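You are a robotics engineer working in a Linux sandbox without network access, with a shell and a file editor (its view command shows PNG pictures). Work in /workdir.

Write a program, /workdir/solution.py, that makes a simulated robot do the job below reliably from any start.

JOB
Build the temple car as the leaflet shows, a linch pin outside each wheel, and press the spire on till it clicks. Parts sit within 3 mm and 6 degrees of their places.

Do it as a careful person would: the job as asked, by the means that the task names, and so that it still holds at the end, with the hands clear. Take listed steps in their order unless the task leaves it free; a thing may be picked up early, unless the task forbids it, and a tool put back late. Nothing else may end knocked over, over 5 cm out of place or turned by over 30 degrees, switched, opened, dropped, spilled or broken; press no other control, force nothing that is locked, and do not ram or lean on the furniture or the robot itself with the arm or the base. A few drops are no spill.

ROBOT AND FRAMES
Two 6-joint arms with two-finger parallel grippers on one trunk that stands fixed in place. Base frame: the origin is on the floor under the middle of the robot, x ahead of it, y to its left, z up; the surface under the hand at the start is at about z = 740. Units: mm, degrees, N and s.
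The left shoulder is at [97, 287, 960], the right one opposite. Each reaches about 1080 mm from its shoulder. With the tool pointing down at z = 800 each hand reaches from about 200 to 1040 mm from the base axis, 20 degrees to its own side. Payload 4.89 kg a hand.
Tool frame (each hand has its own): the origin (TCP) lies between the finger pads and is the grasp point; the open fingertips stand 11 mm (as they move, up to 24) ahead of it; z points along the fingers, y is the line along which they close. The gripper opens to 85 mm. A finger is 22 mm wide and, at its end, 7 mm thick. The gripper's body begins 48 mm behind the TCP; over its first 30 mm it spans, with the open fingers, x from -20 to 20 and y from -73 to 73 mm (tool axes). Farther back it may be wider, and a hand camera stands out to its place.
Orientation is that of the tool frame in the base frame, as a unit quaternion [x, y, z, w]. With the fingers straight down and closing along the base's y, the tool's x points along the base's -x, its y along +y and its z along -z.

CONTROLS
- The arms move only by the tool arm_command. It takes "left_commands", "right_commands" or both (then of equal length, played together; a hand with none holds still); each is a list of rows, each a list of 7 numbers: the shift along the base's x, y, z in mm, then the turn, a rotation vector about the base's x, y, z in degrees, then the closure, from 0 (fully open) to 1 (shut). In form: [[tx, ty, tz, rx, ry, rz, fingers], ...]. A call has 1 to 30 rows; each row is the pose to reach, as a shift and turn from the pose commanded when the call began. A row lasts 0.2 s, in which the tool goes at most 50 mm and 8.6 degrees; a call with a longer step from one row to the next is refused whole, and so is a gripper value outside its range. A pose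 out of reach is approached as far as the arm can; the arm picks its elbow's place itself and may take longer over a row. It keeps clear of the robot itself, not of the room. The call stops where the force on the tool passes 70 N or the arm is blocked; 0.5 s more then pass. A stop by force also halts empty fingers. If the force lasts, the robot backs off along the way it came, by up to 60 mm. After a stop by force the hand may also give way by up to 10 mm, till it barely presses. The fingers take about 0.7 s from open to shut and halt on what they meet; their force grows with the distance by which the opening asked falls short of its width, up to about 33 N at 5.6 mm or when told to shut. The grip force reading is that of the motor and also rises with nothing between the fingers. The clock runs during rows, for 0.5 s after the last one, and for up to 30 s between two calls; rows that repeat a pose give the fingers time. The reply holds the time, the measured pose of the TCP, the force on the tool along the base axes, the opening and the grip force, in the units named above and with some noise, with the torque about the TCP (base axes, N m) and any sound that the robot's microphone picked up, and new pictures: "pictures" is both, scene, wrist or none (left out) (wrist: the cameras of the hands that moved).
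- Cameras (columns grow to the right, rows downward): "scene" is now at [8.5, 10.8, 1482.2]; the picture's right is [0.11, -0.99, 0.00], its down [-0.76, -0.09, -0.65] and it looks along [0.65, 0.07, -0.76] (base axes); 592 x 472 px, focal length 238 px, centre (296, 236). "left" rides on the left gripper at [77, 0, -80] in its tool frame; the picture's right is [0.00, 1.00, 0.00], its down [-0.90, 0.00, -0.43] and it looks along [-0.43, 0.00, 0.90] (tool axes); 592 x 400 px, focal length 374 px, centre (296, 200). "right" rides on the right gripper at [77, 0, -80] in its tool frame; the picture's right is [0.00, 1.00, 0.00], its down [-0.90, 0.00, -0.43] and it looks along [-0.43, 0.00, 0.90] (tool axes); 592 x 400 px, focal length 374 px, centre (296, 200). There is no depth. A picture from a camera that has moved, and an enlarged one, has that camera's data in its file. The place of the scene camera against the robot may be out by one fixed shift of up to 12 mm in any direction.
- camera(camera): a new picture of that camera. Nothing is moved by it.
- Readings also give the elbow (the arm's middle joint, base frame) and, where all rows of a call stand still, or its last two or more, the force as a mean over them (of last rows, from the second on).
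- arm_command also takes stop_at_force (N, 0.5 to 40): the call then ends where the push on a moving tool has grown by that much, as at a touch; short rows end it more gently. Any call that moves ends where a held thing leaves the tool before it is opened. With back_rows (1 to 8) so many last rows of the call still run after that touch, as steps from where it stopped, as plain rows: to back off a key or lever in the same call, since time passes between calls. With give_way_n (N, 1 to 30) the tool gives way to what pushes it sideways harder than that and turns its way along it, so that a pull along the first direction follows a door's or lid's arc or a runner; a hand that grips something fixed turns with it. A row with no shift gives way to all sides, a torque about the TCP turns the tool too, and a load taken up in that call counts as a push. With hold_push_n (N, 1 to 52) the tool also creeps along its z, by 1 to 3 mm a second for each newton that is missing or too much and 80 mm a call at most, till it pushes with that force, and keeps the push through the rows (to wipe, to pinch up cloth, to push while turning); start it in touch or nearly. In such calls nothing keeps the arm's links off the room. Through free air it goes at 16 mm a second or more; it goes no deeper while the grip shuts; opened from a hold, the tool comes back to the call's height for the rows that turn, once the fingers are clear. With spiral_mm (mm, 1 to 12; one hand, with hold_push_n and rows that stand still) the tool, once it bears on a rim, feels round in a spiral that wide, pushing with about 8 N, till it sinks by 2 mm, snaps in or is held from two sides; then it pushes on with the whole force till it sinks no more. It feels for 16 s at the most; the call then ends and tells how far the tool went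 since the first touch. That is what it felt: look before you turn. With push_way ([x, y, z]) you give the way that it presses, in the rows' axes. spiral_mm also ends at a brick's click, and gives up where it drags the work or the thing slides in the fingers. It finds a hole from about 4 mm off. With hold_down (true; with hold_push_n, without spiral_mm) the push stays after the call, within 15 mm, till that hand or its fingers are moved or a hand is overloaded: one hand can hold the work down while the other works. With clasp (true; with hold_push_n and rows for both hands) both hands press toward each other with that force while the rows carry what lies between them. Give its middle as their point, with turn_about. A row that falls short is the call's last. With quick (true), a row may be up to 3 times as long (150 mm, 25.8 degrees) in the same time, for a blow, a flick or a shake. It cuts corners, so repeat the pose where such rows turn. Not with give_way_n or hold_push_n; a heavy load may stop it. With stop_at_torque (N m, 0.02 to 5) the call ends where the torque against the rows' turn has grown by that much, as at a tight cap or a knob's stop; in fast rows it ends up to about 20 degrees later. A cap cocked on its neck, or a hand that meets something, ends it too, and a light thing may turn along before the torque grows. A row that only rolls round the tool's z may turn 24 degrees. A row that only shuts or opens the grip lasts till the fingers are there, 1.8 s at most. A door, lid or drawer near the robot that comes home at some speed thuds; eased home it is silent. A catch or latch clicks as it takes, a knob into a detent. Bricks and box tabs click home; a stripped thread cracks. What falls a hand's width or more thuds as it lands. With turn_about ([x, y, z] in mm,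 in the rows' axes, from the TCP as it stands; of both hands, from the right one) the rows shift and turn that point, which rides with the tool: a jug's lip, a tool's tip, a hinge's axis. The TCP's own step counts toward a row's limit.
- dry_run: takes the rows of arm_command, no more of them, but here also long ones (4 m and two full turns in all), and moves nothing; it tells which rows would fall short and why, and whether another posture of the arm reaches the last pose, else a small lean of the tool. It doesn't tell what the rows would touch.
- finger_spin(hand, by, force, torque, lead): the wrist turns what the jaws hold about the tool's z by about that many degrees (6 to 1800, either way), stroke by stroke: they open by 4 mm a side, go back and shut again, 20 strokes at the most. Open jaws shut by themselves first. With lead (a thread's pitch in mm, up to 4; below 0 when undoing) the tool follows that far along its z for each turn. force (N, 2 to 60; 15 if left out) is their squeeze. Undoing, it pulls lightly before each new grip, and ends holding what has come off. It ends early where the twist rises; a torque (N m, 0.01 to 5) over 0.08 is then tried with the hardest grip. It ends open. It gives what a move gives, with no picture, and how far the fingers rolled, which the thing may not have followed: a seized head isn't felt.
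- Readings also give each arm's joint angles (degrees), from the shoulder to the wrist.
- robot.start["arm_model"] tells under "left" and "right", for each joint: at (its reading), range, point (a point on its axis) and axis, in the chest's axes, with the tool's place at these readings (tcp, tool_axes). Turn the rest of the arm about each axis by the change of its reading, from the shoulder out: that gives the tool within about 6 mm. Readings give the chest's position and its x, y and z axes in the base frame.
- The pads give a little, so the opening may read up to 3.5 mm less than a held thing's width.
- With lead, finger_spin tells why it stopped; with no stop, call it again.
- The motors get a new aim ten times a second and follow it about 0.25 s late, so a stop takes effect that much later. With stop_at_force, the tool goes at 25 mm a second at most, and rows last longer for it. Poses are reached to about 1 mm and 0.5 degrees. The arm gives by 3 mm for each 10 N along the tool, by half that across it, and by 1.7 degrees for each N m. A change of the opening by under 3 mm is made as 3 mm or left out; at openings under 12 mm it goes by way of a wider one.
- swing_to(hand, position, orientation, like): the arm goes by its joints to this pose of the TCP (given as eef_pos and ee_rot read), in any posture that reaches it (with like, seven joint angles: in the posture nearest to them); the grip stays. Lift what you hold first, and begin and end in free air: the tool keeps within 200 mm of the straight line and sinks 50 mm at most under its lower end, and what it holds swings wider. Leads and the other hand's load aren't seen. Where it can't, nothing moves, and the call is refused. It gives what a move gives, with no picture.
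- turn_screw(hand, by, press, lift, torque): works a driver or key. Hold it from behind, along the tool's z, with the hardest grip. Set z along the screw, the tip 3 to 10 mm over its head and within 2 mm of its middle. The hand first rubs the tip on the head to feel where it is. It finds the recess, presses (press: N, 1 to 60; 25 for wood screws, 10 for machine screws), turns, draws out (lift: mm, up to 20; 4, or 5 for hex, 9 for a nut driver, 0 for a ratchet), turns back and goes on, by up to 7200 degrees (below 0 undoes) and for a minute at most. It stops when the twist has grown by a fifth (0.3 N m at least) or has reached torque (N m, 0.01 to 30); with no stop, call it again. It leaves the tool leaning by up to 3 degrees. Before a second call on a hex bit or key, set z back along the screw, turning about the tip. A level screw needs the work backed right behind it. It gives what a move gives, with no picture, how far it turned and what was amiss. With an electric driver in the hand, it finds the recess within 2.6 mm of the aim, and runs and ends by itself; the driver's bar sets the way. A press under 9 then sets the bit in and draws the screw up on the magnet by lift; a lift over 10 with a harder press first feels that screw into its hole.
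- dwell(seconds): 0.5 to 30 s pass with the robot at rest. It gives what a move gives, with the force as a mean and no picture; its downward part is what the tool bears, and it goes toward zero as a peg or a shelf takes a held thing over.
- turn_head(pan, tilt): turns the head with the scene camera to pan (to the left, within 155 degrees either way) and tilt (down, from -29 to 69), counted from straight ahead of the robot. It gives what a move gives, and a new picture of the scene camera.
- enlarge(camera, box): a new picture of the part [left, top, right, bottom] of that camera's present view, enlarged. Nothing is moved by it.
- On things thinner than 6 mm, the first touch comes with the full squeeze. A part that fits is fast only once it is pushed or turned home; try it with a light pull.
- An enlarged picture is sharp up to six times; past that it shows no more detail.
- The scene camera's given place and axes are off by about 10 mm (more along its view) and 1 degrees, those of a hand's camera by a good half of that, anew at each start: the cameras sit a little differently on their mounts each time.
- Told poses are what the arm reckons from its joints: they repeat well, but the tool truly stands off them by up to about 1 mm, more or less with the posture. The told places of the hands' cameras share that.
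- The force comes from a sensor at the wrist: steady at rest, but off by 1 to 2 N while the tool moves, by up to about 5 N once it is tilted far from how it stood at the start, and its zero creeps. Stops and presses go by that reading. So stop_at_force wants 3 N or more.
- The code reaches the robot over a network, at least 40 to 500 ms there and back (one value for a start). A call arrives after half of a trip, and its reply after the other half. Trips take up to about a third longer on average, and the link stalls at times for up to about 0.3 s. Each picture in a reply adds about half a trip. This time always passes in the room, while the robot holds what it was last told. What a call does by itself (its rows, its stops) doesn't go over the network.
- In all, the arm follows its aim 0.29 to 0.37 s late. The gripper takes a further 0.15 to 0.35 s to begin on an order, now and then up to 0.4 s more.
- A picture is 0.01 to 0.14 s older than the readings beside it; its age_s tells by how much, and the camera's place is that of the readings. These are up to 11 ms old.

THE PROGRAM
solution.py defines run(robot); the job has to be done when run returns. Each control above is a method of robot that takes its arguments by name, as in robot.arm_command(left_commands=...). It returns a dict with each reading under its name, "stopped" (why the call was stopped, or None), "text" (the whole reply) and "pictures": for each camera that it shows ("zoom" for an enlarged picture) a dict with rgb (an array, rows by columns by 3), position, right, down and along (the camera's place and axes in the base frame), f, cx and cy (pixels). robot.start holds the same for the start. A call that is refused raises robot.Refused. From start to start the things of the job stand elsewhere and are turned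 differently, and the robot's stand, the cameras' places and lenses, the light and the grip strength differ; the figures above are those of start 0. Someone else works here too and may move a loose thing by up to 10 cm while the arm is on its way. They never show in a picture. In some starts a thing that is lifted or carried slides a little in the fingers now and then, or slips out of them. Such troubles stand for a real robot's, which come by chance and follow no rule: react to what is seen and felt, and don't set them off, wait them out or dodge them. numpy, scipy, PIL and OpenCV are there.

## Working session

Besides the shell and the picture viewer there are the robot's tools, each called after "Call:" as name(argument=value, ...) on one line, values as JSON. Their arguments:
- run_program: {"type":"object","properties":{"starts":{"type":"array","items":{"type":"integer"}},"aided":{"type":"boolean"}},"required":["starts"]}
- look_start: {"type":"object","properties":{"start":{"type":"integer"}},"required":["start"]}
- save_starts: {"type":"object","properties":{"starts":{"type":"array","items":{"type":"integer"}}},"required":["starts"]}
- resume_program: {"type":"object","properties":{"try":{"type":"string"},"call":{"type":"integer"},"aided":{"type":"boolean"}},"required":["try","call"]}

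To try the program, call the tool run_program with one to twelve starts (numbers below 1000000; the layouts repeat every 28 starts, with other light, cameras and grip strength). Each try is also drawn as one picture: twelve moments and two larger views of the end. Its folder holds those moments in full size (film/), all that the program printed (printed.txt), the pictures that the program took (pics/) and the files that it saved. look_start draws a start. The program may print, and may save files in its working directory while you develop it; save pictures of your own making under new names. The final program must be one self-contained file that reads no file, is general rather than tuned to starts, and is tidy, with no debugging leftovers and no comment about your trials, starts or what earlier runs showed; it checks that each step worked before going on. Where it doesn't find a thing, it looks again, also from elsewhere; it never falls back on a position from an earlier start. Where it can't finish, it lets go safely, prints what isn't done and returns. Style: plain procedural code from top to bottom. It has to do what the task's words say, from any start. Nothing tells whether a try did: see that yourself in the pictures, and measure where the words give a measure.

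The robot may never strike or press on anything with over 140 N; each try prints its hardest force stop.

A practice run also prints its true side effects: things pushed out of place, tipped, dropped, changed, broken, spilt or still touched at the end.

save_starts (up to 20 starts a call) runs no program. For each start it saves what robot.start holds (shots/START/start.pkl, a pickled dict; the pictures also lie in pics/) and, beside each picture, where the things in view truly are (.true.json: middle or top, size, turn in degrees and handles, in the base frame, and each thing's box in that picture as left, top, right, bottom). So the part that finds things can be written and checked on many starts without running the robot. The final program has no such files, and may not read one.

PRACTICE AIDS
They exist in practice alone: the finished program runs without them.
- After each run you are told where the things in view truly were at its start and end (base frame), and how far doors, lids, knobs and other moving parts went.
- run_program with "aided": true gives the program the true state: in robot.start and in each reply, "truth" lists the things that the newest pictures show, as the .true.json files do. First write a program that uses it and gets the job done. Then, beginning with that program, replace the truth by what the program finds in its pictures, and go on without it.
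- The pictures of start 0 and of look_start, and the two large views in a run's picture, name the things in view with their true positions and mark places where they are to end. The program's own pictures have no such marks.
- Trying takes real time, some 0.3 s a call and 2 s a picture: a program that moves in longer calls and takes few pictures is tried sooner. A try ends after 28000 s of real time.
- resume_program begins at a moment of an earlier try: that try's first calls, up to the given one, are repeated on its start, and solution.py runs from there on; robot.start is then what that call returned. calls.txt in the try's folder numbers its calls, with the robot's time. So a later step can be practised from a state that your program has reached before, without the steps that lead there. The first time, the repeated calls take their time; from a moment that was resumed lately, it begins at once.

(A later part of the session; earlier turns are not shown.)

```bash
cd /workdir/dev/src; cat 60_looking.py 75_site.py
```

```text
# ---------------------------------------------------------------- looking with the hands' cameras

def hand_view(hand, picture):
    """A hand camera's picture, placed where the arm's readings put the camera."""
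    view = make_view(picture, np.eye(4), S.balance[hand])
    view.tool = pose(view.told[:3, :3] @ CAMERA[:3, :3].T, tool(hand)[:3, 3])
    view.told = view.tool @ CAMERA
    view.T = view.told @ S.fix[hand]
    view.fingers = [Bag(shape=finger_shape(round(width_of(hand), 1)), T=view.tool)]
    KEEP(hand, view)
    return view


def finger_shape(width, made={}):
    if width not in made:
        made[width] = solid([], finger_blocks(width))
    return made[width]


def look(hand, points=None):
    """A new picture; with points, an enlarged one of the part that holds them."""
    if points is None:
        return hand_view(hand, note(S.robot.camera(camera=hand))['pictures'][hand])
    lens = S.lens[hand]
    lens.T = tool(hand) @ CAMERA @ S.fix[hand]
    pixels, size = project(lens, points), np.array(lens.rgb.shape[1::-1])
    half = size * np.clip(((np.ptp(pixels, axis=0) + 24) / size).max(), 1 / 5.8, 1) / 2
    centre = np.clip((pixels.min(0) + pixels.max(0)) / 2, half, size - half)
    box = [int(round(x)) for x in (*(centre - half), *(centre + half))]
    return hand_view(hand, note(S.robot.enlarge(camera=hand, box=box))['pictures']['zoom'])


def outward(hand, place, degrees):
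    """The turn that makes downward fingers point away from the shoulder, for more reach."""
    return turn(np.cross(place - shoulder(hand), Z), degrees)


def vantage(hand, target, yaw, far, lean=10, aside=0):
    """A clear pose in reach from which the camera, on the side of `yaw`, sees the target; or None."""
    blocks, points = blocks_of(hand), thinned(cloud([t for t in S.things if t is not S.held[hand]], target, 600))
    for slant in (0, 15, 30):
        R = outward(hand, target, slant) @ downward(yaw, lean)
        T = shift(target - apply(R @ CAMERA, (aside, -0.06 * far - abs(aside) / 3, far))) @ R
        if reaches(hand, T, 3) and room(hand, T, blocks, points) > 30:
            return T
    return None


def view_of(hand, target, far=260):
    """Takes the camera to where it sees a place, by the shortest turn of the wrist."""
    now = heading(S.aim[hand][:3, 0])
    for extra in (0, 80, 160):
        for yaw in now + np.array([0, 45, -45, 90, -90, 135, -135, 180]):
            T = vantage(hand, target, yaw, far + extra)
            if T is not None:
                travel(hand, T, None if S.held[hand] else FULL_OPENING)
                return look(hand)
    raise Trouble('the %s hand cannot get a view' % hand)


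def go_around(target, far):
    """Takes a camera to three sides of a place that are far apart, and yields the hand at each."""
    used = []
    for _ in range(3):
        spots = [(min([abs(wrap(yaw - u)) for u in used] + [150]) - abs(lean + 15) + 10 * (yaw % 90 > 0)
                  - 40 * (distance(S.aim[hand], rest_pose(hand)) < 10), yaw, hand, lean)
                 for yaw in range(0, 360, 45) for hand in HANDS for lean in (-15, 0)]
        for _, yaw, hand, lean in sorted(spots, reverse=True):
            T = vantage(hand, target, heading(S.body.T[:3, 0]) + yaw, far, lean)
            if T is not None:
                used.append(yaw)
                travel(hand, T, FULL_OPENING)
                yield hand
                break


def nearer_hand(place):
    return 'left' if place[1] > 0 else 'right'


def named(name, state='loose'):
    return [t for t in S.things if t.name == name and t.state == state]


def rest_both():
    for hand in sorted(HANDS, key=lambda h: -S.aim[h][2, 3]):
        if distance(S.aim[hand], rest_pose(hand)) > 10:
            travel(hand, rest_pose(hand), alone=False)


def find_body():
    """Finds table, leaflet and car body in the scene camera's picture, turning the head if need be."""
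    for head in (None, (0, 48), (15, 42), (-15, 42)):
        reply = S.robot.camera(camera='scene') if head is None else S.robot.turn_head(pan=head[0], tilt=head[1])
        picture = note(reply)['pictures']['scene']
        view = make_view(picture, np.eye(4), grey_balance(np.asarray(picture['rgb'])))
        KEEP('scene', view)
        try:
            outline_table(view)
        except Trouble:
            continue
        S.things = [find_leaflet([view], S.table.T[:3, 3], 300)]
        discover([view], ['body'])
        del S.things[2:]
        if named('body'):
            return
    survey()
    S.surveys = 0
    if not named('body'):
        raise Trouble('the car body is not found')


def car_parts():
    return [t for t in S.things if t.state in ('base', 'mounted')]


def seek_car(view, span=150):
    """The pose near the recorded one at which the car's colours from above agree best with a view, and how well."""
    ticks = np.arange(-87.5, 88, 7)
    eye = middle(S.body) + 1e4 * Z
    rays = apply(S.body.T, [(x, y, DECK) for x in ticks for y in ticks]) - eye
    rays /= np.linalg.norm(rays, axis=1, keepdims=True)
    depth, colour = cast_all(car_parts(), eye, rays)
    points, colour = eye + depth[colour < DARK, None] * rays[colour < DARK], colour[colour < DARK]
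    table = np.pad(gains(view), ((0, 0), (1, 1), (1, 1)))
    move, yaws = np.eye(4), np.arange(-180, 180, 9)
    for step in (10, 2.5):
        ticks = np.arange(-span, span + 1, step)
        shifts = np.stack(np.meshgrid(ticks, ticks, [0]), -1).reshape(-1, 3) + move[:3, 3]
        scores = np.zeros((len(yaws), len(shifts)))
        for score, yaw in zip(scores, yaws):
            moved = apply(about(middle(S.body), turn('z', yaw)), points) + shifts[:, None]
            q = (project(view, moved) + 1).astype(int).clip(0, np.array(table.shape[:0:-1]) - 1)
            score += table[colour, q[..., 1], q[..., 0]].mean(1) - abs(yaw) / 4000
        i, k = np.unravel_index(scores.argmax(), scores.shape)
        move, yaw, yaws, span = shift(shifts[k]), yaws[i], yaws[i] + np.arange(-8, 9, 2), 12.5
    return move @ about(middle(S.body), turn('z', yaw)) @ S.body.T, scores.max()


def refit_car(view, least=0.55):
    """Takes the poses of body and canopy from a view. Tells whether either was found in it."""
    slack = 8
    for thing in [S.body] + named('canopy', 'mounted'):
        prior = stiffness([slack, slack, 0.15], [0.03, 0.03, 0.5 + slack / 2])
        found = fit(thing, [view], prior, [t for t in S.things if t is not thing], (6, 3, 1.5, 0.8)[slack < 8:])
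        TRACE('car', thing.name, found.share, found.count, 'moved', found.T[:3, 3] - thing.T[:3, 3], turned(found.T, thing.T))
        if found.share > least and found.count > 50:
            if slack == 8:
                place_body(levelled(found.T @ inverse(thing.T) @ S.body.T))
            if thing is not S.body:
                thing.T = found.T
            slack = 1
    return slack == 1


def sight_body(hand):
    """Looks at the car from above, wherever it now stands nearby, and takes its pose from that picture."""
    before = S.body.T
    for far in (260, 380, 480):
        view = view_of(hand, middle(S.body), far + max(middle(t)[2] for t in car_parts()) - S.table.z)
        if not S.calibrated[hand]:
            view.balance = S.balance[hand] = grey_balance(view.rgb)
        T, agreement = seek_car(view)
        TRACE('seek', T[:3, 3] - before[:3, 3], turned(T, before), agreement)
        place_body(T)
        if agreement > 0.35 and refit_car(view, 0.25):
            S.ready = S.ready and distance(S.body.T, before) < 15 and turned(S.body.T, before) < 8
            return
        place_body(before)
    raise Trouble('the car body is not where it was seen')


def keep_track(hand, view):
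    """Refits the car to a view, or else finds it anew. Tells whether it was in the view as expected."""
    if refit_car(view):
        return True
    sight_body(other(hand) if S.held[hand] else hand)
    return False


def car_is_off(view):
    """Whether a view shows that the car is not where it is recorded."""
    others = [t for t in S.things if t is not S.body]
    found = fit(S.body, [view], stiffness([1, 1, 0.15], [0.03, 0.03, 1]), others, (3, 1.5, 0.8))
    if found.count > 40:
        return found.share < 0.18
    view.seeds = unexplained(view) & (colours_of(view)[RED] > 0.5)
    return bool(patches_in([view], middle(S.body), 250, 2500))


def look_below(hand, place, within=110):
    """Brings the records up to date, the car's too, around a place under the hand."""
    view, here, opening = look(hand), S.aim[hand], S.opening[hand]
    if car_is_off(view):
        TRACE('car is off')
        sight_body(hand)
        travel(hand, here, opening)
    review(view, place, within)


def levelled(T):
    return shift(*T[:2, 3], S.table.z) @ turn('z', heading(T[:3, 0]))


def place_body(T):
    """Records the body's pose, and with it that of every part on it."""
    S.body.T = T
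    for thing in S.things:
        if thing.state == 'mounted':
            thing.T = T @ thing.seat


def touch_deck(hand):
    """The body's pose with the height at which the shut fingers feel its deck; None if they cannot."""
    for y, yaw in [(y, heading(S.aim[hand][:3, 0]) + a) for a in (0, 90, -90, 180) for y in (58, -58)]:
        T = shift(apply(S.body.T, (0, y, DECK + fingertip(0)))) @ downward(yaw)
        if reaches(hand, shift(0, 0, 45) @ T) and room(hand, T, hand_blocks(0), surroundings(hand, [S.body])) > 15:
            travel(hand, shift(0, 0, 45) @ T, 0)
            touched = feel(hand, [shift(0, 0, 6) @ T], 4) or feel(hand, [shift(0, 0, -8) @ T], 3, 1.5)
            rise = tool(hand)[2, 3] - T[2, 3]
            TRACE('deck', hand, touched, rise, force_on(hand))
            glide(hand, shift(0, 0, 45) @ T, 30, 0)
            return shift(0, 0, rise) @ S.body.T if touched and abs(rise) < 8 else None
    return None


def calibrate(hand):
    """Works out how the camera sits on the hand, from views all round the body and a touch on its deck."""
    for _ in range(3):
        sight_body(hand)
        first = heading(S.aim[hand][:3, 0])
        poses = [vantage(hand, middle(S.body), first + 60 * k, 270, (15, 0, 10)[k % 3], (80, -80)[k % 2])
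                 for k in range(6)]
        poses = sorted((T for T in poses if T is not None), key=lambda T: solve_arm(hand, T).joints[5])
        views, fits = [], []
        for T in poses[::1 if solve_arm(hand, S.aim[hand]).joints[5] < 0 else -1]:
            travel(hand, T)
            view = look(hand)
            found = fit(S.body, [view], level_prior(S.body, 20), reaches=(14, 7))
            found = fit(found, [view], stiffness([10, 10, 10], [2, 2, 5]), reaches=(5, 2.5, 1.2, 0.8))
            TRACE('cal', hand, (found.T[:3, 3] - S.body.T[:3, 3]).round(1), round(found.share, 2))
            if found.share > 0.5:
                views.append(view)
                fits.append(found)
        if len(views) < 3:
            continue
        S.fix[hand], T = solve_mount(views, fits, S.body.T, 3)
        place_body(T)
        touched = touch_deck(hand)
        if touched is not None:
            S.fix[hand], T = solve_mount(views, fits, touched, 0.1)
            place_body(T)
            S.heights.append(T[2, 3])
            S.table.z = float(np.mean(S.heights))
        misses = [np.linalg.norm(apply(v.told @ S.fix[hand] @ inverse(v.T) @ f.T, f.shape.centre) - middle(S.body))
                  for v, f in zip(views, fits)]
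        TRACE('fix', hand, S.fix[hand][:3, 3].round(2), np.degrees(rotation_vector(S.fix[hand])).round(2), T[:3, 3].round(2), np.round(misses, 2))
        if max(misses) < 2.5:
            S.calibrated[hand] = True
            return
    raise Trouble('the %s camera could not be calibrated' % hand)


def survey():
    """Looks over the whole table with both hands, and lists afresh what lies on it."""
    rest_both()
    near = apply(S.table.T, (-S.table.half[0], 0, 0))
    yaw, lean, ahead, aside = ((180, 12, 40, 0), (180, -5, -60, 70), (150, 20, 130, -70))[S.surveys % 3]
    height = max(390, max(apply(t.T, t.shape.skin)[:, 2].max() for t in S.things) - S.table.z + 140)
    views = []
    for row, column in ((0, 1), (0, -1), (1, -1), (1, 1)):
        goals = {}
        for hand in HANDS:
            eye = np.array([near[0] + ahead + 190 * row, near[1] + aside + side(hand) * 310 + column * 155, S.table.z + height])
            for back in range(0, 400, 20):
                R = downward(180 + side(hand) * (180 - yaw), lean - 6 * row - back / 8)
                goals[hand] = shift(eye - (back, 0, 0) - apply(R, CAMERA[:3, 3])) @ R
                if reaches(hand, goals[hand], 3):
                    break
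            S.opening[hand] = S.opening[hand] if S.held[hand] else FULL_OPENING
        reply = play({hand: by_joints(hand, S.aim[hand], goals[hand]) for hand in HANDS}, pictures='wrist')
        if reply['stopped']:
            raise Trouble(reply['stopped'])
        views += [hand_view(hand, reply['pictures'][hand]) for hand in HANDS]
    leaflet = find_leaflet(views, named('leaflet', 'fixed')[0].T[:3, 3] * (1, 1, 0) + S.table.z * Z, 40)
    old = [t for t in S.things if t.state in ('loose', 'fixed') and t.name != 'leaflet']
    S.things = [leaflet] + [t for t in S.things if t.state not in ('loose', 'fixed')]
    discover(views, [name for name in RESTS if name != 'body' or not S.body])
    for thing in old:
        apart = all(np.linalg.norm(middle(t) - middle(thing)) > 15 for t in S.things)
        if apart and thing.state == 'loose' and short_of(thing.name) and any(confirm(view, thing) for view in views):
            S.things.append(thing)
    S.surveys += 1
    TRACE('survey', *['\n  %s %s tilt %.0f %.2f' % (t.name, middle(t).round(), angle(t.T[:3, 2], Z), t.share) for t in S.things])
    return views


def begin(robot):
    S.robot, S.readings = robot, dict(robot.start)
    S.table, S.things, S.body, S.heights, S.site = Bag(z=740.0), [], None, [], None
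    S.slots, S.inspected, S.ready, S.clicked = leaflet_steps(), set(), False, False
    S.lost, S.used_places, S.surveys = [], [], 0
    S.aim = {hand: tool(hand) for hand in HANDS}
    S.opening = {hand: width_of(hand) for hand in HANDS}
    S.held = {hand: None for hand in HANDS}
    S.fix = {hand: np.eye(4) for hand in HANDS}
    S.calibrated = {hand: False for hand in HANDS}
    S.balance = {hand: np.ones(3, np.float32) for hand in HANDS}
    S.lens = {hand: make_view(robot.start['pictures'][hand], np.eye(4), None) for hand in HANDS}
# ---------------------------------------------------------------- room for the work around the body

# Half length, half width and lower height of the room, in the body's axes, that the hands need.
WORK_ROOM = [(121, 70, 0), (121, 99, 18), (130, 128, 72), (215, 72, 112)]
HEIGHTS = (0, 14, 18, 22, 39, 72, 112)


def room_points(half_x, half_y):
    return np.stack(np.meshgrid(np.linspace(-half_x, half_x, int(half_x / 3.5)),
                                np.linspace(-half_y, half_y, int(half_y / 3.5)), [0]), -1).reshape(-1, 3)


def site_points():
    """Where nothing may be put down: around the body, and on its way to the site."""
    site = S.body.T if S.site is None else S.site
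    return thinned(np.concatenate([apply(between(S.body.T, site, share), room_points(125, 115))
                                   for share in np.linspace(0, 1, 8)]), 10)


def occupancy(things, height, cell=3.0):
    """A map of the table with one bit for each thing, set where it stands higher than this."""
    bits = np.zeros((int(2400 / cell), int(1800 / cell)), np.int64)
    for k, thing in enumerate(things):
        p = apply(thing.T, thing.shape.skin)
        cells = ((p[p[:, 2] > S.table.z + height, :2] + (0, 1200)) / cell).astype(int)
        for step in np.argwhere(np.ones((3, 3))) - 1:
            bits[cells[:, 1] + step[1], cells[:, 0] + step[0]] |= 1 << k
    return lambda points: int(np.bitwise_or.reduce(bits[((points[:, 1] + 1200) / cell).astype(int), (points[:, 0] / cell).astype(int)]))


def out_of_reach(T):
    """For the body at this pose: the number of places that one hand cannot serve, and that none can."""
    poses = [[T @ slot.seat @ shift(0, 0, out) @ inverse(nominal_hold(slot.name)) for out in (-10, slot.stroke + 30)]
             for slot in S.slots[:4]]
    poses = [[pose(downward(heading(P[:3, 0]))[:3, :3], apply(P, (0, 0, 0))) for P in pair] for pair in poses]
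    poses += [[T @ shift(a * POST, 0, z) @ inverse(pose(T[:3, :3])) @ downward(180)] for a, z in ((1, 200), (-1, 200), (0, 360))]
    able = np.array([[all(reaches(hand, P, 3) for P in group) for hand in HANDS] for group in poses])
    return (~able.all(1)).sum(), (~able.any(1)).sum()


def car_grips():
    """Where the car can be taken hold of, in the body's axes: by an axle, or by a wheel that has its pin."""
    grips = []
    for (a, b), wheel, pin, yaw in [(*corner, yaw) for corner in zip(CORNERS, S.slots, S.slots[4:]) for yaw in (0, 180)]:
        if wheel.part and pin.part:
            places = [(shift(a * 63, 0, 0) @ turn('y', a * lean), 57.5, wheel.part) for lean in (0, 20)]
        else:
            places = [(shift(a * (83 if wheel.part else 72), 0, 0), 14, S.body)]
        grips += [Bag(frame=shift(0, b * AXLE_OFFSET, AXLE_HEIGHT) @ P @ downward(yaw) @ shift(0, 0, 8 - fingertip(width)),
                      width=width, opening=opening_for(width, 13), part=part) for P, width, part in places]
    return grips


def car_grasps(site):
    """Ways to take hold of the car and slide it to the site, the best first."""
    found, pull = [], site[:3, 3] - S.body.T[:3, 3]
    way = [(B, obstacles(B[:3, 3], car_parts())) for B in straight(S.body.T, site, 25)]
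    for held, hand in product(car_grips(), HANDS):
        T, blocks = S.body.T @ held.frame, hand_blocks(held.width, held.opening)
        option = assess(hand, [T, T @ shift(0, 0, -HOVER)], swept(blocks, -HOVER * Z), obstacles(T[:3, 3], [held.part]), 2)
        steps = [assess(hand, [B @ held.frame, T], blocks, around, 4) for B, around in way] if option else [None]
        if all(steps):
            option.in_way = list(dict.fromkeys(option.in_way + [t for step in steps for t in step.in_way]))
            option.cost += 10 * len(option.in_way) - (T[:3, 3] - S.body.T[:3, 3]) @ pull / (85 * np.linalg.norm(pull) + 1)
            option.grip = held
            found += [option] * (not any(t.stuck for t in option.in_way))
    return sorted(found, key=lambda option: option.cost)


def possible_sites():
    """Poses for the body on the table, each with what it costs to get there; the cheapest first."""
    sites = [(0, S.body.T)] + ([] if S.site is None else [(-5, S.site)])
    sites += [(1.5 + np.hypot(x, y) / 150 + abs(yaw) / 30, shift(x, y, 0) @ S.body.T @ turn('z', yaw))
              for x in range(-260, 101, 20) for y in range(-200, 201, 20) for yaw in (0, 12, -12, 24, -24)]
    corners = [(115 * a, 85 * b, 0) for a, b in CORNERS]
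    return sorted((site for site in sites if on_table(apply(site[1], corners), 25).all()), key=lambda site: site[0])


def choose_site(briefly):
    """Where the body is best built up, or briefly stands clear of stuck parts, with the things in the way; or None."""
    things = [t for t in S.things if t.state in ('loose', 'fixed')][:60]
    stuck = sum(1 << k for k, t in enumerate(things) if t.stuck)
    fixed = sum(1 << k for k, t in enumerate(things) if t.state == 'fixed') | stuck
    maps = {z: occupancy(things, z) for z in HEIGHTS}
    car = apply(inverse(S.body.T), cloud(car_parts()))
    levels = np.digitize(car[:, 2] - 3, HEIGHTS[1:])
    own = [(thinned(car[levels == k] * (1, 1, 0), 4), maps[HEIGHTS[k]]) for k in np.unique(levels)]
    work = [(room_points(x, y), maps[z]) for x, y, z in ([(105, 110, 0)] if briefly else WORK_ROOM)]

    def met(T, rooms):
        bits = 0
        for points, lookup in rooms:
            bits |= lookup(apply(T, points))
        return bits

    def hopeless(bits, cost):
        return bits & fixed or best and cost + bin(bits).count('1') >= best.cost

    best = None
    for cost, T in possible_sites():
        if hopeless(0, cost):
            break
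        bits = met(T, work) & (stuck if briefly else -1)
        if hopeless(bits, cost):
            continue
        one_handed, none = (0, 0) if briefly else out_of_reach(T)
        cost += 1.2 * one_handed + 50 * none
        if hopeless(bits, cost):
            continue
        for B in straight(S.body.T, T, 8)[1:]:
            bits |= met(B, own)
        if hopeless(bits, cost):
            continue
        stay = distance(T, S.body.T) < 6 and turned(T, S.body.T) < 3
        for grasp in [None] if stay else car_grasps(T)[:1]:
            in_way = [t for k, t in enumerate(things) if bits >> k & 1 or grasp and t in grasp.in_way]
            if not hopeless(0, cost + len(in_way)):
                best = Bag(T=T, cost=cost + len(in_way), in_way=in_way, grasp=grasp, brief=briefly)
    return best


def slide_body(option, site):
    """Takes hold of the car and slides it over the table to the site."""
    hand, held = option.hand, option.grip
    sight_body(hand)
    T = S.body.T @ held.frame
    if distance(T, option.T) > 8:
        return
    travel(hand, T @ shift(0, 0, -HOVER), held.opening)
    review(look(hand), T[:3, 3])
    if not [o for o in car_grasps(site) if o.hand == hand and distance(o.T, T) < 1 and not o.in_way]:
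        return
    if feel(hand, [T], 5) and distance(tool(hand), T) > 2:
        raise Trouble('the fingers met something on the way to the car')
    set_fingers(hand, 0)
    gripped = abs(width_of(hand) + 1 - held.width) < 3.5
    stopped = gripped and feel(hand, [site @ held.frame], 15)
    place_body(levelled(tool(hand) @ inverse(held.frame)))
    set_fingers(hand, held.opening - 2)
    glide(hand, S.aim[hand] @ shift(0, 0, -HOVER), 15, 0)
    S.inspected.discard('pin')
    sight_body(hand)
    TRACE('slid', gripped, stopped, S.body.T[:3, 3] - site[:3, 3], turned(S.body.T, site))
    if stopped or not gripped:
        raise Trouble('the car did not slide to its site')


def prepare_site():
    """Clears the room around the car, sliding it where racks, leaflet, reach or a stuck part leave too little."""
    for _ in range(16):
        site = choose_site(False) or any(t.stuck for t in S.things) and choose_site(True)
        if not site and not S.slots[0].part and not any(t.stuck for t in S.things):
            raise Trouble('there is no room on the table to build the car')
        TRACE('site', site and (site.T[:3, 3] - S.body.T[:3, 3], turned(site.T, S.body.T), site.cost, site.brief, [t.name for t in site.in_way]))
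        S.site = site.T if site and (site.in_way or site.grasp) else None
        if S.site is None:
            for thing in S.things:
                thing.stuck = False
            if not site or not site.brief:
                return
        elif site.in_way:
            move_aside(min(site.in_way, key=lambda t: (t.tries, -middle(t)[2])))
        else:
            slide_body(site.grasp, site.T)
            if distance(S.body.T, site.T) < 20:
                S.site = None
    raise Trouble('the room around the body could not be cleared')
```

```bash
cd /workdir/dev/src; cat 80_mounting.py; cat ../lf.sh ../sumlog.sh ../x_drop.py
```

```text
# ---------------------------------------------------------------- mounting the parts

# The offsets at which a part is tried in its place; the car and the grip are looked at again before each group.
HOLE_SEARCH = [[(0, 0)], [(0, 0), *ring(1.5, 0, 2)[0][:, :2]], ring(2.9, 0, 1.5)[0][:, :2]]
WHEEL_SEARCH = [[aside] for aside in ((0, 0), (0, 0), (1.2, 0), (-1.2, 0))]


def seat_of(slot):
    """Where a part belongs; those on the mast follow the canopy as it really sits."""
    canopy = next(s for s in S.slots if s.name == 'canopy')
    if S.slots.index(slot) > S.slots.index(canopy) and canopy.part:
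        return canopy.part.T @ inverse(canopy.seat) @ slot.seat
    return S.body.T @ slot.seat


def placings(hand, slot, hold):
    """All workable ways for a hand to put a part, held like this, into its place; the best first."""
    seat, shape, found = seat_of(slot), SHAPES[slot.name], []
    to_tool, width = inverse(hold), GRIPS[slot.name][0].width
    around = obstacles(seat[:3, 3], [t for t in S.things if t.name == 'canopy' and t.state == 'mounted'])
    out = hold[:3, 2] * (slot.stroke + 12)
    hands = hand_blocks(width, opening_for(width, 9))
    blocks = np.r_[swept(hands, out), swept(hands, -60 * Z)]
    path = np.concatenate([apply(seat @ shift(0, 0, z), shape.skin) for z in np.arange(0, slot.stroke + 13, 9)])
    on_path = [t for t in neighbours(Bag(shape=shape, T=seat), slot.stroke) if t.state in ('loose', 'fixed')
               and cKDTree(path).query(cloud([t]), distance_upper_bound=3.5)[0].min() < 3.5]
    if any(t.state == 'fixed' for t in on_path):
        return []
    for spin, roll in spins_for(seat, to_tool[:3, 2], (0, 10, -10), 90 if slot.name == 'canopy' else 15):
        T = seat @ turn('z', spin) @ to_tool
        option = assess(hand, [T, T @ shift(out), T @ shift(0, 0, -60)], blocks, around, 0.8)
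        if option:
            option.in_way = list(dict.fromkeys(option.in_way + on_path))
            option.cost += abs(roll) / 8 + 10 * len(on_path)
            option.slot, option.spin = slot, spin
            found.append(option)
    return sorted(found, key=lambda option: option.cost)


def best_placing(hand, name, hold):
    options = [o for slot in S.slots if slot.name == name and not slot.part for o in placings(hand, slot, hold)[:1]]
    return min(options, key=lambda option: option.cost, default=None)


def fetch(name):
    """Does the next thing that brings a part of this name toward a hand that can mount it."""
    if not named(name):
        return search(name)
    plans, mounters = [], []
    for lean in (0,) if name in ('wheel', 'pin') else LEANS:
        if plans:
            break
        placing = {hand: best_placing(hand, name, nominal_hold(name, lean)) for hand in HANDS}
        mounters += sorted((hand for hand in HANDS if placing[hand]), key=lambda hand: placing[hand].cost)
        for thing in named(name):
            for hand in HANDS:
                for use, mounter in [('mount', hand), ('give', other(hand))][:1 if lean else 2]:
                    for option in grasps(thing, hand, (use,), (lean,))[:1] if placing[mounter] else []:
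                        switch = distance(S.aim[hand], rest_pose(hand)) < 10
                        cost = option.cost + placing[mounter].cost + 2 * (thing.tries - thing.share)
                        plans.append((cost + 3 * (use == 'give') + 0.5 * switch, option, placing[mounter]))
    if not mounters:
        S.ready = False
        raise Trouble('no hand can get at the place of the %s' % name)
    if not plans:
        thing = min(named(name), key=lambda t: (t.tries, middle(t)[0]))
        direct = (abs(thing.T[2, 2]) > 0.7) != (name == 'wheel')
        return move_aside(thing, mounters[0] if direct else other(mounters[0]))
    _, option, place = min(plans, key=lambda plan: plan[0])
    in_way = option.in_way + [t for t in place.in_way if t is not option.thing]
    if in_way:
        return move_aside(in_way[0])
    if pick(option) and option.grip.use == 'give':
        hand_over(option.hand)


def follow_up(views, name, near=None, within=150):
    """Looks closely, from three sides, where the views show stray colours of a part, till one is found."""
    count, half = len(S.things), SHAPES[name].radius + 30
    for place in suspects(views, name, near, within)[:3]:
        TRACE('suspect', name, place.round())
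        box = place + block_corners(block((-half, half), (-half, half), (0, half), PLAIN)[None])
        close = [look(hand, box) for hand in go_around(place + 15 * Z, 260)]
        discover(close, [name], place, 60)
        if len(S.things) == count:
            discover_perched(close, name, place)
        if len(S.things) > count:
            return


def search_car(name):
    """Looks whether a part has dropped into one of its places, onto the car or close beside it."""
    views = views_of_car()
    for slot in [slot for slot in S.slots if slot.name == name and not slot.part]:
        slot.part = new_thing(name, seat_of(slot))
        if short_of(name) and locate(views, slot):
            slot.part.state, slot.felt = 'mounted', False
            S.things.append(slot.part)
        else:
            slot.part = None
    if short_of(name):
        discover(views, [name], middle(S.body), 200)
    if short_of(name):
        follow_up(views, name, middle(S.body), 200)


def search_near(thing):
    """Looks for a thing around the place where it was last known."""
    name, place, views = thing.name, np.r_[middle(thing)[:2], S.table.z + 15], []
    for far, within in ((300, 150), (430, 300)):
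        if short_of(name):
            views.append(view_of(nearer_hand(place), place, far))
            review(views[-1], place, within)
    if short_of(name) and np.linalg.norm((place - middle(S.body))[:2]) < 150:
        search_car(name)
    if short_of(name):
        follow_up(views, name, place, 200)
    if short_of(name):
        search(name)


def search(name):
    """Looks for a part that is not on the list: over the whole table, then all round the car."""
    views = survey()
    if short_of(name):
        follow_up(views, name)
    if short_of(name):
        search_car(name)
    if short_of(name) and not named(name):
        raise Trouble('no %s is to be seen on the table' % name)


def sight_car(hand, T):
    """Looks at the car past the held part, with the tool's axes as at T."""
    R, thing, best = pose(T[:3, :3]), S.held[hand], None
    target = (named('canopy', 'mounted') + [S.body])[0]
    blocks, points = blocks_of(hand), thinned(surroundings(hand))
    lens = Bag(**vars(S.lens[hand]))
    for far in (230, 290, 360):
        for aside, up in ((0, 0.25), (0.42, 0.15), (-0.42, 0.15), (0.3, 0.3), (-0.3, 0.3)):
            P = shift(apply(target.T, (0, 0, 50)) - apply(R @ CAMERA, np.array([aside, -up, 1]) * far)) @ R
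            if reaches(hand, P, 2) and room(hand, P, blocks, points) > 25:
                lens.T, lens.fingers = P @ CAMERA, [Bag(shape=finger_shape(round(width_of(hand), 1)), T=P)]
                others = [t for t in car_parts() if t is not target]
                edges = visible_edges(lens, target, others + [Bag(shape=thing.shape, T=P @ thing.hold)])
                score = len(edges.points) / far * (1 - abs(aside) / 3)
                if best is None or score > best[0]:
                    best = score, P
    if best is not None:
        travel(hand, best[1])
    view = look(hand) if best is not None else view_of(hand, middle(S.body), 300)
    keep_track(hand, view)
    return view


def replan(option):
    """The placing nearest to a planned one that suits how the part now sits in the fingers."""
    options = [o for o in placings(option.hand, option.slot, S.held[option.hand].hold) if not o.in_way]
    return min(options, key=lambda o: o.cost + turned(o.T, option.T) / 30, default=None)


def standing_out(slot, thing):
    return apply(inverse(seat_of(slot)), thing.T[:3, 3])[2]


def insert(option, aside):
    """Feeds the held part into its place, set off by `aside`. Tells whether it went in; if not, it backs out."""
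    hand, slot = option.hand, option.slot
    thing, rest = S.held[hand], force_on(hand)

    def at(out):
        return seat_of(slot) @ shift(*(slot.relief + aside), out) @ turn('z', option.spin) @ inverse(thing.hold)

    stops = [at(slot.stroke + 6), at(slot.stroke + 2)]
    if slot.name == 'wheel':
        # The car slides away sooner than a force stop acts, so the push is read at rest, part of the way in.
        met = feel(hand, stops + [at(slot.stroke - 14)], 4)
        push = (force_on(hand) - rest) @ seat_of(slot)[:3, :3]
        slot.relief = slot.relief + np.clip(0.35 * push[:2], -1, 1)
        TRACE('wheel stage', met, push)
        if not met and push[2] < 1.6:
            feel(hand, [at(slot.stroke - 16), at(0)], 4)
    else:
        feel(hand, stops + [at(4 if slot.name == 'green tier' else 0)], 4, 3 if slot.stroke < 30 else 5)
    TRACE('insert', slot.name, aside, 'out', standing_out(slot, thing), 'at', apply(inverse(seat_of(slot)), thing.T[:3, 3])[:2], 'F', force_on(hand) - rest)
    if standing_out(slot, thing) < slot.stroke - (24 if slot.name == 'wheel' else 5) or not holds(hand):
        thing.seat, slot.part, slot.felt = inverse(S.body.T) @ thing.T, thing, holds(hand)
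        let_go(hand, 'mounted', 9, 75)
        return True
    glide(hand, at(slot.stroke + 8), 5)
    return False


def locate(views, slot):
    """Fits the part of a place to views. Tells whether it is there; None if too little of it shows."""
    thing, seat = slot.part, seat_of(slot)
    others = [t for t in S.things if t is not thing]
    spin = turn('z', heading((inverse(seat) @ thing.T)[:3, 0]))
    guided = stiffness([0.6, 0.6, 4], [1, 1, 2], seat[:3, :3]), (3, 1.5, 0.8)
    askew = stiffness([4, 4, 6], [10, 10, 5], seat[:3, :3]), (8, 5, 3, 1.5, 0.8)
    trials = [(out, guided) for out in (0, *np.arange(standing_out(slot, thing), 3, -6), *np.arange(6, slot.stroke, 6))]
    best = None
    for out, (prior, reaches) in trials + [(slot.stroke - less, askew) for less in (0, 9)]:
        found = fit(Bag(shape=thing.shape, T=seat @ shift(0, 0, out) @ spin), views, prior, others, reaches)
        for_it, shown = sum((evidence(view, found, others) for view in views), np.zeros(2))
        if out == 0 and (shown < 60 or found.count < 12):
            return None
        agreement, aside = for_it / max(shown, 60), np.hypot(*apply(inverse(seat), found.T[:3, 3])[:2])
        found.score = found.share + agreement
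        if prior is askew[0]:
            there = found.share > 0.7 and agreement > 0.4 and aside < 10
        else:
            there = aside < 3 and (convincing(agreement, found.share) or agreement > 0.1 and found.share > 0.75)
        if there and (best is None or found.score > best.score + 0.15):
            best = found
        if best and best.score > 1.25:
            break
    TRACE('seated', slot.name, S.slots.index(slot), best and 'share %.2f n %d score %.2f at %s tilt %.1f' % (best.share, best.count, best.score, apply(inverse(seat), best.T[:3, 3]), angle(best.T[:3, 2], seat[:3, 2])))
    if best:
        thing.T, thing.seat, slot.seen = best.T, inverse(S.body.T) @ best.T, True
    return best is not None


def views_of_car():
    """Slanting views of the car from sides far apart, each set right by the body that it shows."""
    top, views = max(middle(t)[2] for t in car_parts()), []
    for hand in go_around(np.r_[S.body.T[:2, 3], (S.table.z + top) / 2], 230 + 0.7 * (top - S.table.z)):
        view, before = look(hand), S.body.T
        if keep_track(hand, view):
            if views and distance(S.body.T, before) < 4:
                view.T = before @ inverse(S.body.T) @ view.T
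                place_body(before)
            views.append(view)
    return views


def reseat(slot):
    """Takes a part that sits badly in the fingers again and pushes it home; if it is barely in, draws it out."""
    thing, seat = slot.part, seat_of(slot)
    out, width = standing_out(slot, thing), GRIPS[slot.name][0].width
    thing.state = 'held'
    options = [o for hand in HANDS for o in placings(hand, slot, nominal_hold(slot.name))[:1] if not o.in_way]
    thing.state = 'mounted'
    if not options:
        return
    option = min(options, key=lambda o: o.cost)
    hand, barely = option.hand, out > 0.6 * slot.stroke
    T = shift(out * seat[:3, 2]) @ option.T
    if barely:
        T = shift(thing.T[:3, 3]) @ swing(seat[:3, 2], thing.T[:3, 2]) @ shift(-seat[:3, 3]) @ option.T
    TRACE('reseat', slot.name, out)
    travel(hand, T @ shift(0, 0, -60), opening_for(width, 9))
    if feel(hand, [T], 5):
        return glide(hand, S.aim[hand] @ shift(0, 0, -60), 12, 1)
    close_on(hand, thing, inverse(T) @ thing.T, width)
    if barely:
        slot.part = None
        feel(hand, [shift((slot.stroke + 10 - out) * seat[:3, 2]) @ T], 10, 3)
        raise Trouble('the %s was barely in its place' % slot.name)
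    feel(hand, [option.T], 4 if slot.name == 'wheel' else 12, 3)
    thing.seat = inverse(S.body.T) @ thing.T
    let_go(hand, 'mounted', 9, 75)


def sits_well(slot):
    leeway = 2.5 if slot.name == 'wheel' else 2.8
    return standing_out(slot, slot.part) < leeway and angle(slot.part.T[:3, 2], seat_of(slot)[:3, 2]) < 5.5


def look_closely(slot):
    """Looks at one place from nearby, from several sides if need be. Tells whether its part shows there."""
    outside = heading(S.body.T[:3, :3] @ (slot.seat[:3, 3] + 1e-3 * X))
    for yaw in outside + np.array([-30, 30, -75, 75]):
        spots = [(hand, T) for far in (220, 300) for hand in sorted(HANDS, key=lambda h: -distance(S.aim[h], rest_pose(h)))
                 for T in [vantage(hand, middle(slot.part), yaw, far, -15)] if T is not None]
        for hand, T in spots[:1]:
            travel(hand, T, FULL_OPENING)
            poses = [seat_of(slot) @ shift(0, 0, out) for out in (-5, slot.stroke)]
            points = np.concatenate([apply(P, slot.part.shape.skin) for P in poses])
            if keep_track(hand, look(hand)) and locate([look(hand, points)], slot):
                return True
    return False


def lies_elsewhere(name):
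    """Whether more parts of a name lie about than there are free places for."""
    survey()
    if count_over(name) < 1:
        views = views_of_car()
        discover(views, [name], middle(S.body), 200)
        if count_over(name) < 1:
            follow_up(views, name, middle(S.body), 200)
    return count_over(name) > 0


def settle(slot):
    """Looks closely at a doubtful place: pushes home a part that stands out, and frees the place if it is empty."""
    for last in (False, False, True):
        slot.seen = look_closely(slot)
        if not slot.seen and (not slot.felt or lies_elsewhere(slot.name)):
            lose(slot.part)
            slot.part = None
            raise Trouble('the %s is not in its place' % slot.name)
        if last or not slot.seen or sits_well(slot):
            return
        reseat(slot)


def inspect(slots):
    """Looks at these places from several sides, and sees to the doubtful ones."""
    views = views_of_car()
    for slot in [slot for slot in slots if locate(views, slot) is False or not sits_well(slot)]:
        settle(slot)


def mount(hand):
    """Puts the held part into a free place of its kind, feeling round for the hole, and checks that it sits there."""
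    thing = S.held[hand]
    option = best_placing(hand, thing.name, thing.hold)
    for slot in S.slots:
        slot.relief = np.zeros(2)
    for asides in WHEEL_SEARCH if thing.name == 'wheel' else HOLE_SEARCH:
        if option and not option.in_way:
            review(sight_car(hand, option.T), option.T[:3, 3], 90)
            option = replan(option)
        if option and not option.in_way:
            TRACE('mount', hand, thing.name, S.slots.index(option.slot), 'gap', option.gap, 'yaw', heading(option.T[:3, 0]))
            travel(hand, shift((option.slot.stroke + 12) * seat_of(option.slot)[:3, 2]) @ option.T)
            check_load(hand)
            option = replan(option)
        if not option or option.in_way:
            return put_down(hand, other(hand))
        if any(insert(option, aside) for aside in asides):
            view = look(hand)
            if not (keep_track(hand, view) and locate([view], option.slot) and sits_well(option.slot)):
                settle(option.slot)
            return
    raise Trouble('the %s does not go into its place' % thing.name)


def press_spire():
    """Presses on the spire's tip with one of the shut fingers, harder and harder till it clicks."""
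    slot = S.slots[-1]
    tip = seat_of(slot)[:3, 3] + (SHAPES['spire'].skin[:, 2].max() + 2) * Z
    around = obstacles(tip, [slot.part])
    options = [assess(hand, [T, shift(0, 0, 50) @ T], hand_blocks(0), around) for hand in HANDS
               for yaw in range(0, 360, 30) for T in [shift(tip) @ downward(yaw) @ shift(0, 3.5, -fingertip(0))]]
    options = [o for o in options if o]
    if not options:
        raise Trouble('no hand can get over the spire')
    option = min(options, key=lambda o: o.cost + distance(o.T, S.aim[o.hand]) / 200)
    hand = option.hand
    travel(hand, shift(0, 0, 30) @ option.T, 0)
    if feel(hand, [shift(0, 0, 8) @ option.T, shift(0, 0, -6) @ option.T], 4, 2.5):
        for force in (15, 24, 33, 42, 52, 52):
            if not S.clicked:
                play({hand: [S.aim[hand]] * 8}, 0, hold_push_n=force)
                TRACE('press', force, tool(hand)[2, 3] - option.T[2, 3], force_on(hand), S.clicked)
    glide(hand, shift(0, 0, 80) @ S.aim[hand], 8)
    if not S.clicked:
        raise Trouble('the spire has not clicked')
#!/bin/bash
# filtered log: lf.sh RUN [from clock] [to clock]
grep -v -E -e 'score [0-9]+ for' -e ' -> ' -e confirm -e '^  [a-z]' -e ' cal ' -e ' car (body|canopy) ' -e '== step' -e ' seek ' -e ' leaflet ' -e ' survey' /workdir/runs/$1/log.txt | awk -v a=${2:-0} -v b=${3:-99999} '$1+0>=a && $1+0<=b' | sed -e 's/  */ /g' | cut -c1-${W:-125}
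#!/bin/bash
# one summary per run folder
for d in "$@"; do echo "== $d: $(tail -1 /workdir/runs/$d/printed.txt | cut -c1-150) | $(tail -1 /workdir/runs/$d/log.txt)"; grep -e TROUBLE -e 'heard' -e shove -e 'push home' -e Error -e 'left the tool' /workdir/runs/$d/log.txt | cut -c1-${W:-130} | head -${N:-12}; done
# dev only: lets go of carried things at random, to test the recoveries
import random
_P, _MAX = 0.22, 6
_D = {'left': None, 'right': None, 'n': 0}
_close_on = close_on
def close_on(hand, thing, hold, width):
    _close_on(hand, thing, hold, width)
    _D[hand] = random.uniform(25, 330) if random.random() < _P and _D['n'] < _MAX else None
_getattr = _Counted.__getattr__
def _ga(self, name):
    call = _getattr(self, name)
    if name != 'arm_command': return call
    def cmd(**k):
        hands = [h for h in HANDS if h + '_commands' in k]
        h = hands[0]
        if len(hands) == 1 and S.held[h] and _D[h] is not None and S.held[other(h)] is None and 'stop_at_force' not in k:
            rows = k[h + '_commands']; last = np.zeros(3)
            for i, r in enumerate(rows):
                _D[h] -= np.linalg.norm(np.array(r[:3]) - last); last = np.array(r[:3])
                if _D[h] < 0:
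                    _D[h] = None; _D['n'] += 1
                    c = max(0, 1 - (width_of(h) + 16) / FULL_OPENING)
                    tail = (rows[i:] + rows[-1:] * 3)[:3]
                    call(**{h + '_commands': (rows[:i] + [r[:6] + [c] for r in tail])[:30]})
                    r = call(**{h + '_commands': [[0] * 6 + [c]] * 2}); r = call(**{h + '_commands': [[0] * 6 + [1]]})
                    TRACE('FORCED DROP', S.held[h].name, np.round(r[h + '_eef_pos']), 'from car', round(np.linalg.norm((r[h + '_eef_pos'] - S.body.T[:3, 3])[:2])))
                    r['stopped'] = 'forced drop'
                    return r
        return call(**k)
    return cmd
_Counted.__getattr__ = _ga
```

```bash
cd /workdir/dev; W=150 ./lf.sh 020_start62 | head -70
```

```text
 37.6 c18 v6 stop: stopped in row 7 (right hand): the force on the tool changed by as much as was asked; the commanded {'right': [0.0, 0.1, 0.8]}
 39.7 c18 v6 deck right True 1.55 [0. 0.1 0.8]
 40.9 c19 v6 fix right [ 1.23 -2.08 -7.9 ] [0.13 0.25 0.75] [840.62 -93.74 739.59] [0.27 0.37 0.17 0.42 0.36]
 80.9 c37 v13 stop: stopped in row 6 (left hand): the force on the tool changed by as much as was asked; the commanded p {'left': [-1.1, 1.0, 3.6]}
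 82.8 c37 v13 deck left True 1.76 [-1.1 1. 3.6]
 84.0 c38 v13 fix left [ 0.89 -6.7 3.78] [ 0.44 -0.27 -0.51] [840.94 -92.68 740.78] [0.35 0.65 0.42 0.48 0.33]
 103.4 c44 v21 site (array([-40., 0., 0.]), 24.000000000000004, np.float64(58.36666666666666), False, ['wheel'])
 103.4 c44 v21 move aside wheel [ 691. -140. 769.] 2
 134.1 c47 v22 pick right wheel [ 690.3 -140.1 769.2] mount gap 36.99 open 68.5 yaw -127.44 slant 0.0
 143.8 c51 v23 load right right wheel share 0.9 311 moved [0.27 0.28 0.58] [-0. -0.05 -0.38] w 56.7
 143.8 c51 v23 put down wheel [ 895. -540. 769.19]
 148.9 c53 v24 load right right wheel share 0.89 311 moved [ 0.02 0.01 -0.03] [ 0. -0.03 0.01] w 56.7
 157.2 c58 v25 site (array([-40., 0., 0.]), 24.000000000000004, np.float64(49.8), False, [])
 179.8 c69 v28 slid True False [ 0.29 1.31 -0.6 ] 0.86
 179.8 c69 v28 site (array([0., 0., 0.]), 0.0, np.float64(54.8), False, [])
 186.1 c71 v29 pick right wheel [ 695.5 -605.9 769.2] mount gap 40.0 open 68.5 yaw 122.06 slant 0.0
 195.7 c75 v30 load right right wheel share 0.9 308 moved [-0.07 0.25 0.02] [-0. -0.25 -0.15] w 56.7
 202.7 c77 v31 mount right wheel 2 gap 3.28 yaw 169.4
 206.9 c79 v32 load right right wheel share 0.87 308 moved [ 0.08 -0.01 -0.1 ] [-0. -0.05 0.07] w 56.7
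 209.9 c80 v32 wheel stage False [-0.4 0.16 0.23]
 212.2 c81 v32 insert wheel (0, 0) out -0.06 at [-0.2 0.17] F [-0.3 0.1 -0.8]
 216.2 c84 v33 seated wheel 2 share 0.93 n 251 score 1.81 at [-0.65 0.46 -0.01] tilt 0.2
 220.1 c86 v34 pick right wheel [725.7 97. 769.2] mount gap 13.0 open 68.5 yaw 122.58 slant 0.0
 230.3 c90 v35 load right right wheel share 0.87 310 moved [-0.17 0.37 0.15] [-0. 0.02 -0.12] w 57.0
 230.3 c93 v35 FORCED DROP wheel [831. -98. 943.] from car 30
 237.3 c93 v35 TROUBLE forced drop 
 247.0 c99 v38 pick right wheel [ 894.9 -540.2 769.2] mount gap 40.0 open 68.5 yaw -149.97 slant 0.0
 256.8 c103 v39 load right right wheel share 0.88 311 moved [0.13 0.28 0.57] [ 0. 0.23 -0.26] w 56.7
 261.0 c105 v40 mount right wheel 3 gap 3.29 yaw 169.36
 265.8 c107 v41 load right right wheel share 0.85 312 moved [ 0.07 -0.01 -0.1 ] [ 0. -0. 0.08] w 56.7
 268.6 c108 v41 wheel stage False [-0.5 0.22 0.45]
 271.0 c109 v41 insert wheel (0, 0) out -0.08 at [-0.59 0.5 ] F [-0.8 -0.1 -0.7]
 274.9 c112 v42 seated wheel 3 share 0.94 n 251 score 1.83 at [-0.58 0.02 0.28] tilt 0.2
 274.9 c112 v42 move aside wheel [874. -2. 769.] 1
 288.4 c115 v43 pick left wheel [873.5 -1.8 769.2] spare gap 12.54 open 23 yaw 89.76 slant 12.0
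 297.3 c118 v43 TROUBLE the fingers shut to 0 mm on the wheel 
 302.7 c121 v44 move aside wheel [1007. -78. 769.] 1
 314.1 c124 v45 pick right wheel [1005.8 -79.7 769.2] mount gap 32.15 open 68.5 yaw 169.9 slant 28.9
 323.5 c128 v46 load right right wheel share 0.88 349 moved [0.31 0.3 0.81] [-0. 0.17 -0.16] w 57.0
 323.5 c128 v46 put down wheel [ 940. -560. 769.2]
 328.8 c130 v47 load right right wheel share 0.88 357 moved [ 0.14 0.01 -0.24] [-0. -0.39 -0.08] w 57.0
 339.7 c137 v49 pick right wheel [ 939.2 -560.3 769.2] mount gap 39.08 open 68.5 yaw 150.02 slant 0.0
 349.0 c141 v50 load right right wheel share 0.91 312 moved [-0.31 0.28 0.78] [-0. 0.16 0.07] w 56.7
 349.0 c142 v50 heard: thud
 349.0 c144 v50 FORCED DROP wheel [ 856. -330. 880.] from car 245
 356.2 c144 v50 TROUBLE forced drop 
 362.4 c148 v52 move aside wheel [ 888. -408. 751.] 1
 368.9 c150 v53 move aside wheel [ 885. -407. 755.] 1
 375.8 c152 v54 pick right wheel [ 885.9 -407.2 754.9] give gap 13.28 open 68.5 yaw 7.36 slant 4.57
 385.6 c156 v55 load right right wheel share 0.9 373 moved [-0.59 0.27 0.93] [ 0.32 -1.06 1.46] w 57.7
 385.6 c156 v55 put down wheel [ 730. -240. 751.31]
 392.8 c158 v56 load right right wheel share 0.94 373 moved [-0.05 0.01 0.02] [0.04 0.05 0.17] w 57.7
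 395.9 c160 v56 stop: stopped in row 4 (right hand): the force on the tool changed by as much as was asked; the commanded {'right': [-1.8, -0.1, -0.4]
 401.3 c163 v57 move aside wheel [ 730. -240. 751.] 2
 404.6 c165 v58 pick right wheel [ 729.7 -240.1 751.2] give gap 26.47 open 68.5 yaw 88.41 slant 0.0
 414.6 c169 v59 load right right wheel share 0.86 361 moved [ 0.12 0.27 -0.34] [-0.12 0.4 0.02] w 57.7
 414.6 c169 v59 put down wheel [ 730. -240. 751.25]
 418.6 c171 v60 load right right wheel share 0.86 361 moved [-0.01 0.01 0.01] [0. 0. 0.] w 57.7
 421.6 c173 v60 stop: stopped in row 4 (right hand): the force on the tool changed by as much as was asked; the commanded {'right': [-0.1, -0.3, -0.2]
 426.9 c176 v61 move aside wheel [874. -2. 769.] 2
 441.0 c179 v62 pick left wheel [873.5 -1.8 769.2] spare gap 13.09 open 23 yaw 89.76 slant 12.0
 450.2 c182 v62 TROUBLE the fingers shut to 0 mm on the wheel 
 455.4 c185 v63 move aside wheel [ 730. -241. 751.] 2
 465.9 c188 v64 pick right wheel [ 729.5 -240.6 751.2] give gap 33.97 open 68.5 yaw -90.19 slant 0.0
 475.5 c191 v64 TROUBLE the fingers shut to 0 mm on the wheel 
 481.2 c194 v65 move aside wheel [874. -2. 769.] 2
 496.2 c197 v66 pick left wheel [873.5 -1.8 769.2] spare gap 13.09 open 23 yaw 89.76 slant 12.0
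 505.4 c200 v66 TROUBLE the fingers shut to 0 mm on the wheel 
 510.9 c203 v67 move aside wheel [ 729. -241. 751.] 1
 518.2 c205 v68 move aside wheel [ 789. -200. 751.] 1
```

```bash
cd /workdir/dev; grep -n -e FORCED -e TROUBLE ../runs/020_start65/log.txt | cut -c1-170 | head -30; cat x_trace.py x_run.py v.py
```

```text
233: 290.4 c115 v42 FORCED DROP wheel [724. -17. 942.] from car 30
234: 297.2 c115 v42 TROUBLE forced drop 
272: 392.9 c150 v53 TROUBLE stopped in row 6 (left hand): the held thing left the tool; the commanded pose is now the measured one 
323: 540.3 c212 v72 FORCED DROP pin [711.  39. 943.] from car 28
324: 545.5 c212 v72 TROUBLE forced drop 
371: 653.5 c255 v87 FORCED DROP pin [691. -77. 864.] from car 92
372: 659.7 c255 v87 TROUBLE forced drop 
430: 743.0 c293 v99 FORCED DROP pin [701.  -5. 915.] from car 24
431: 747.8 c293 v99 TROUBLE forced drop 
482: 923.4 c367 v122 FORCED DROP pin [724. -17. 943.] from car 28
483: 929.1 c367 v122 TROUBLE forced drop 
517:1012.5 c400 v133 TROUBLE the fingers met something on the way to the pin 
529:1032.5 c408 v135 TROUBLE the fingers shut to 16 mm on the pin 
542:1049.6 c414 v137 TROUBLE the fingers met something on the way to the pin 
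552:1087.2 c422 v139 TROUBLE the fingers shut to 16 mm on the pin 
697:1220.6 c459 v157 TROUBLE the fingers shut to 16 mm on the pin 
710:1241.0 c467 v159 TROUBLE the fingers shut to 16 mm on the pin 
722:1260.9 c475 v161 TROUBLE the fingers shut to 16 mm on the pin 
733:1285.5 c480 v163 TROUBLE the pin cannot be got at where it lies 
769:1359.9 c493 v167 TROUBLE the pin cannot be got at where it lies 
import pickle, time, traceback, sys
np.set_printoptions(precision=2, suppress=True, linewidth=200)
_LOG = open('log.txt', 'w'); _VIEWS = open('views.pkl', 'wb'); _N = [0, 0]; _T0 = time.time()
def TRACE(*a):
    print('%6.1f c%d v%d' % (S.readings.get('clock', 0), _N[1], _N[0] - 1), *[round(x, 2) if isinstance(x, float) else x for x in a], file=_LOG, flush=True)
def KEEP(hand, view):
    d = {k: v for k, v in vars(view).items() if k in ('told', 'T', 'f', 'c', 'balance', 'tool')}
    d.update(hand=hand, png=cv2.imencode('.webp', np.ascontiguousarray(view.rgb), [cv2.IMWRITE_WEBP_QUALITY, 101])[1], truth=S.readings.get('truth'), clock=S.readings['clock'], width=width_of(hand) if hand in HANDS else None,
             table=vars(S.table).copy(), caller=[f.name for f in traceback.extract_stack()[-6:-1]],
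             things=[{k: v for k, v in vars(t).items() if k in ('name', 'T', 'state', 'hold', 'seat')} for t in S.things])
    pickle.dump(d, _VIEWS); _VIEWS.flush(); _N[0] += 1
class _Counted:
    def __init__(self, robot): self.robot = robot; self.start = robot.start; self.Refused = robot.Refused
    def __getattr__(self, name):
        def call(**k):
            _N[1] += 1
            r = getattr(self.robot, name)(**k)
            if r.get('stopped'): TRACE('   stop:', r['stopped'][:100], {h: r[h + '_ft_force'] for h in HANDS if h + '_commands' in k})
            if r.get('heard'): TRACE('   heard:', r['heard'])
            return r
        return call
_run = run
def run(robot):
    try:
        _run(_Counted(robot))
    except Exception:
        TRACE(traceback.format_exc()); print('EXC')
    TRACE('end', time.time() - _T0)
import sys
from sol import *
# v.py run idx[,idx..] [scale] : overlay of the things known at each view
run=sys.argv[1]; idx=[int(i) for i in sys.argv[2].split(',')]; sc=float(sys.argv[3]) if len(sys.argv)>3 else 1
V=views_of(run,idx); ims=[]
for i in idx:
    v=V[i]; restore(v)
    for t in v.things:
        if t.state=='held' and np.linalg.norm((v.tool@t.hold)[:3,3]-t.T[:3,3])<60: t.T=v.tool@t.hold
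    near=[t for t in v.things if t.name!='leaflet' and inside(v,project(v,middle(t)),-150) and (middle(t)-v.T[:3,3])@v.T[:3,2]>30]
    ims.append(overlay(v,near) if '-n' not in sys.argv else v.rgb)
sheet(ims,'/workdir/tmp/v.png',2 if len(ims)<5 else 3,sc,idx)
```

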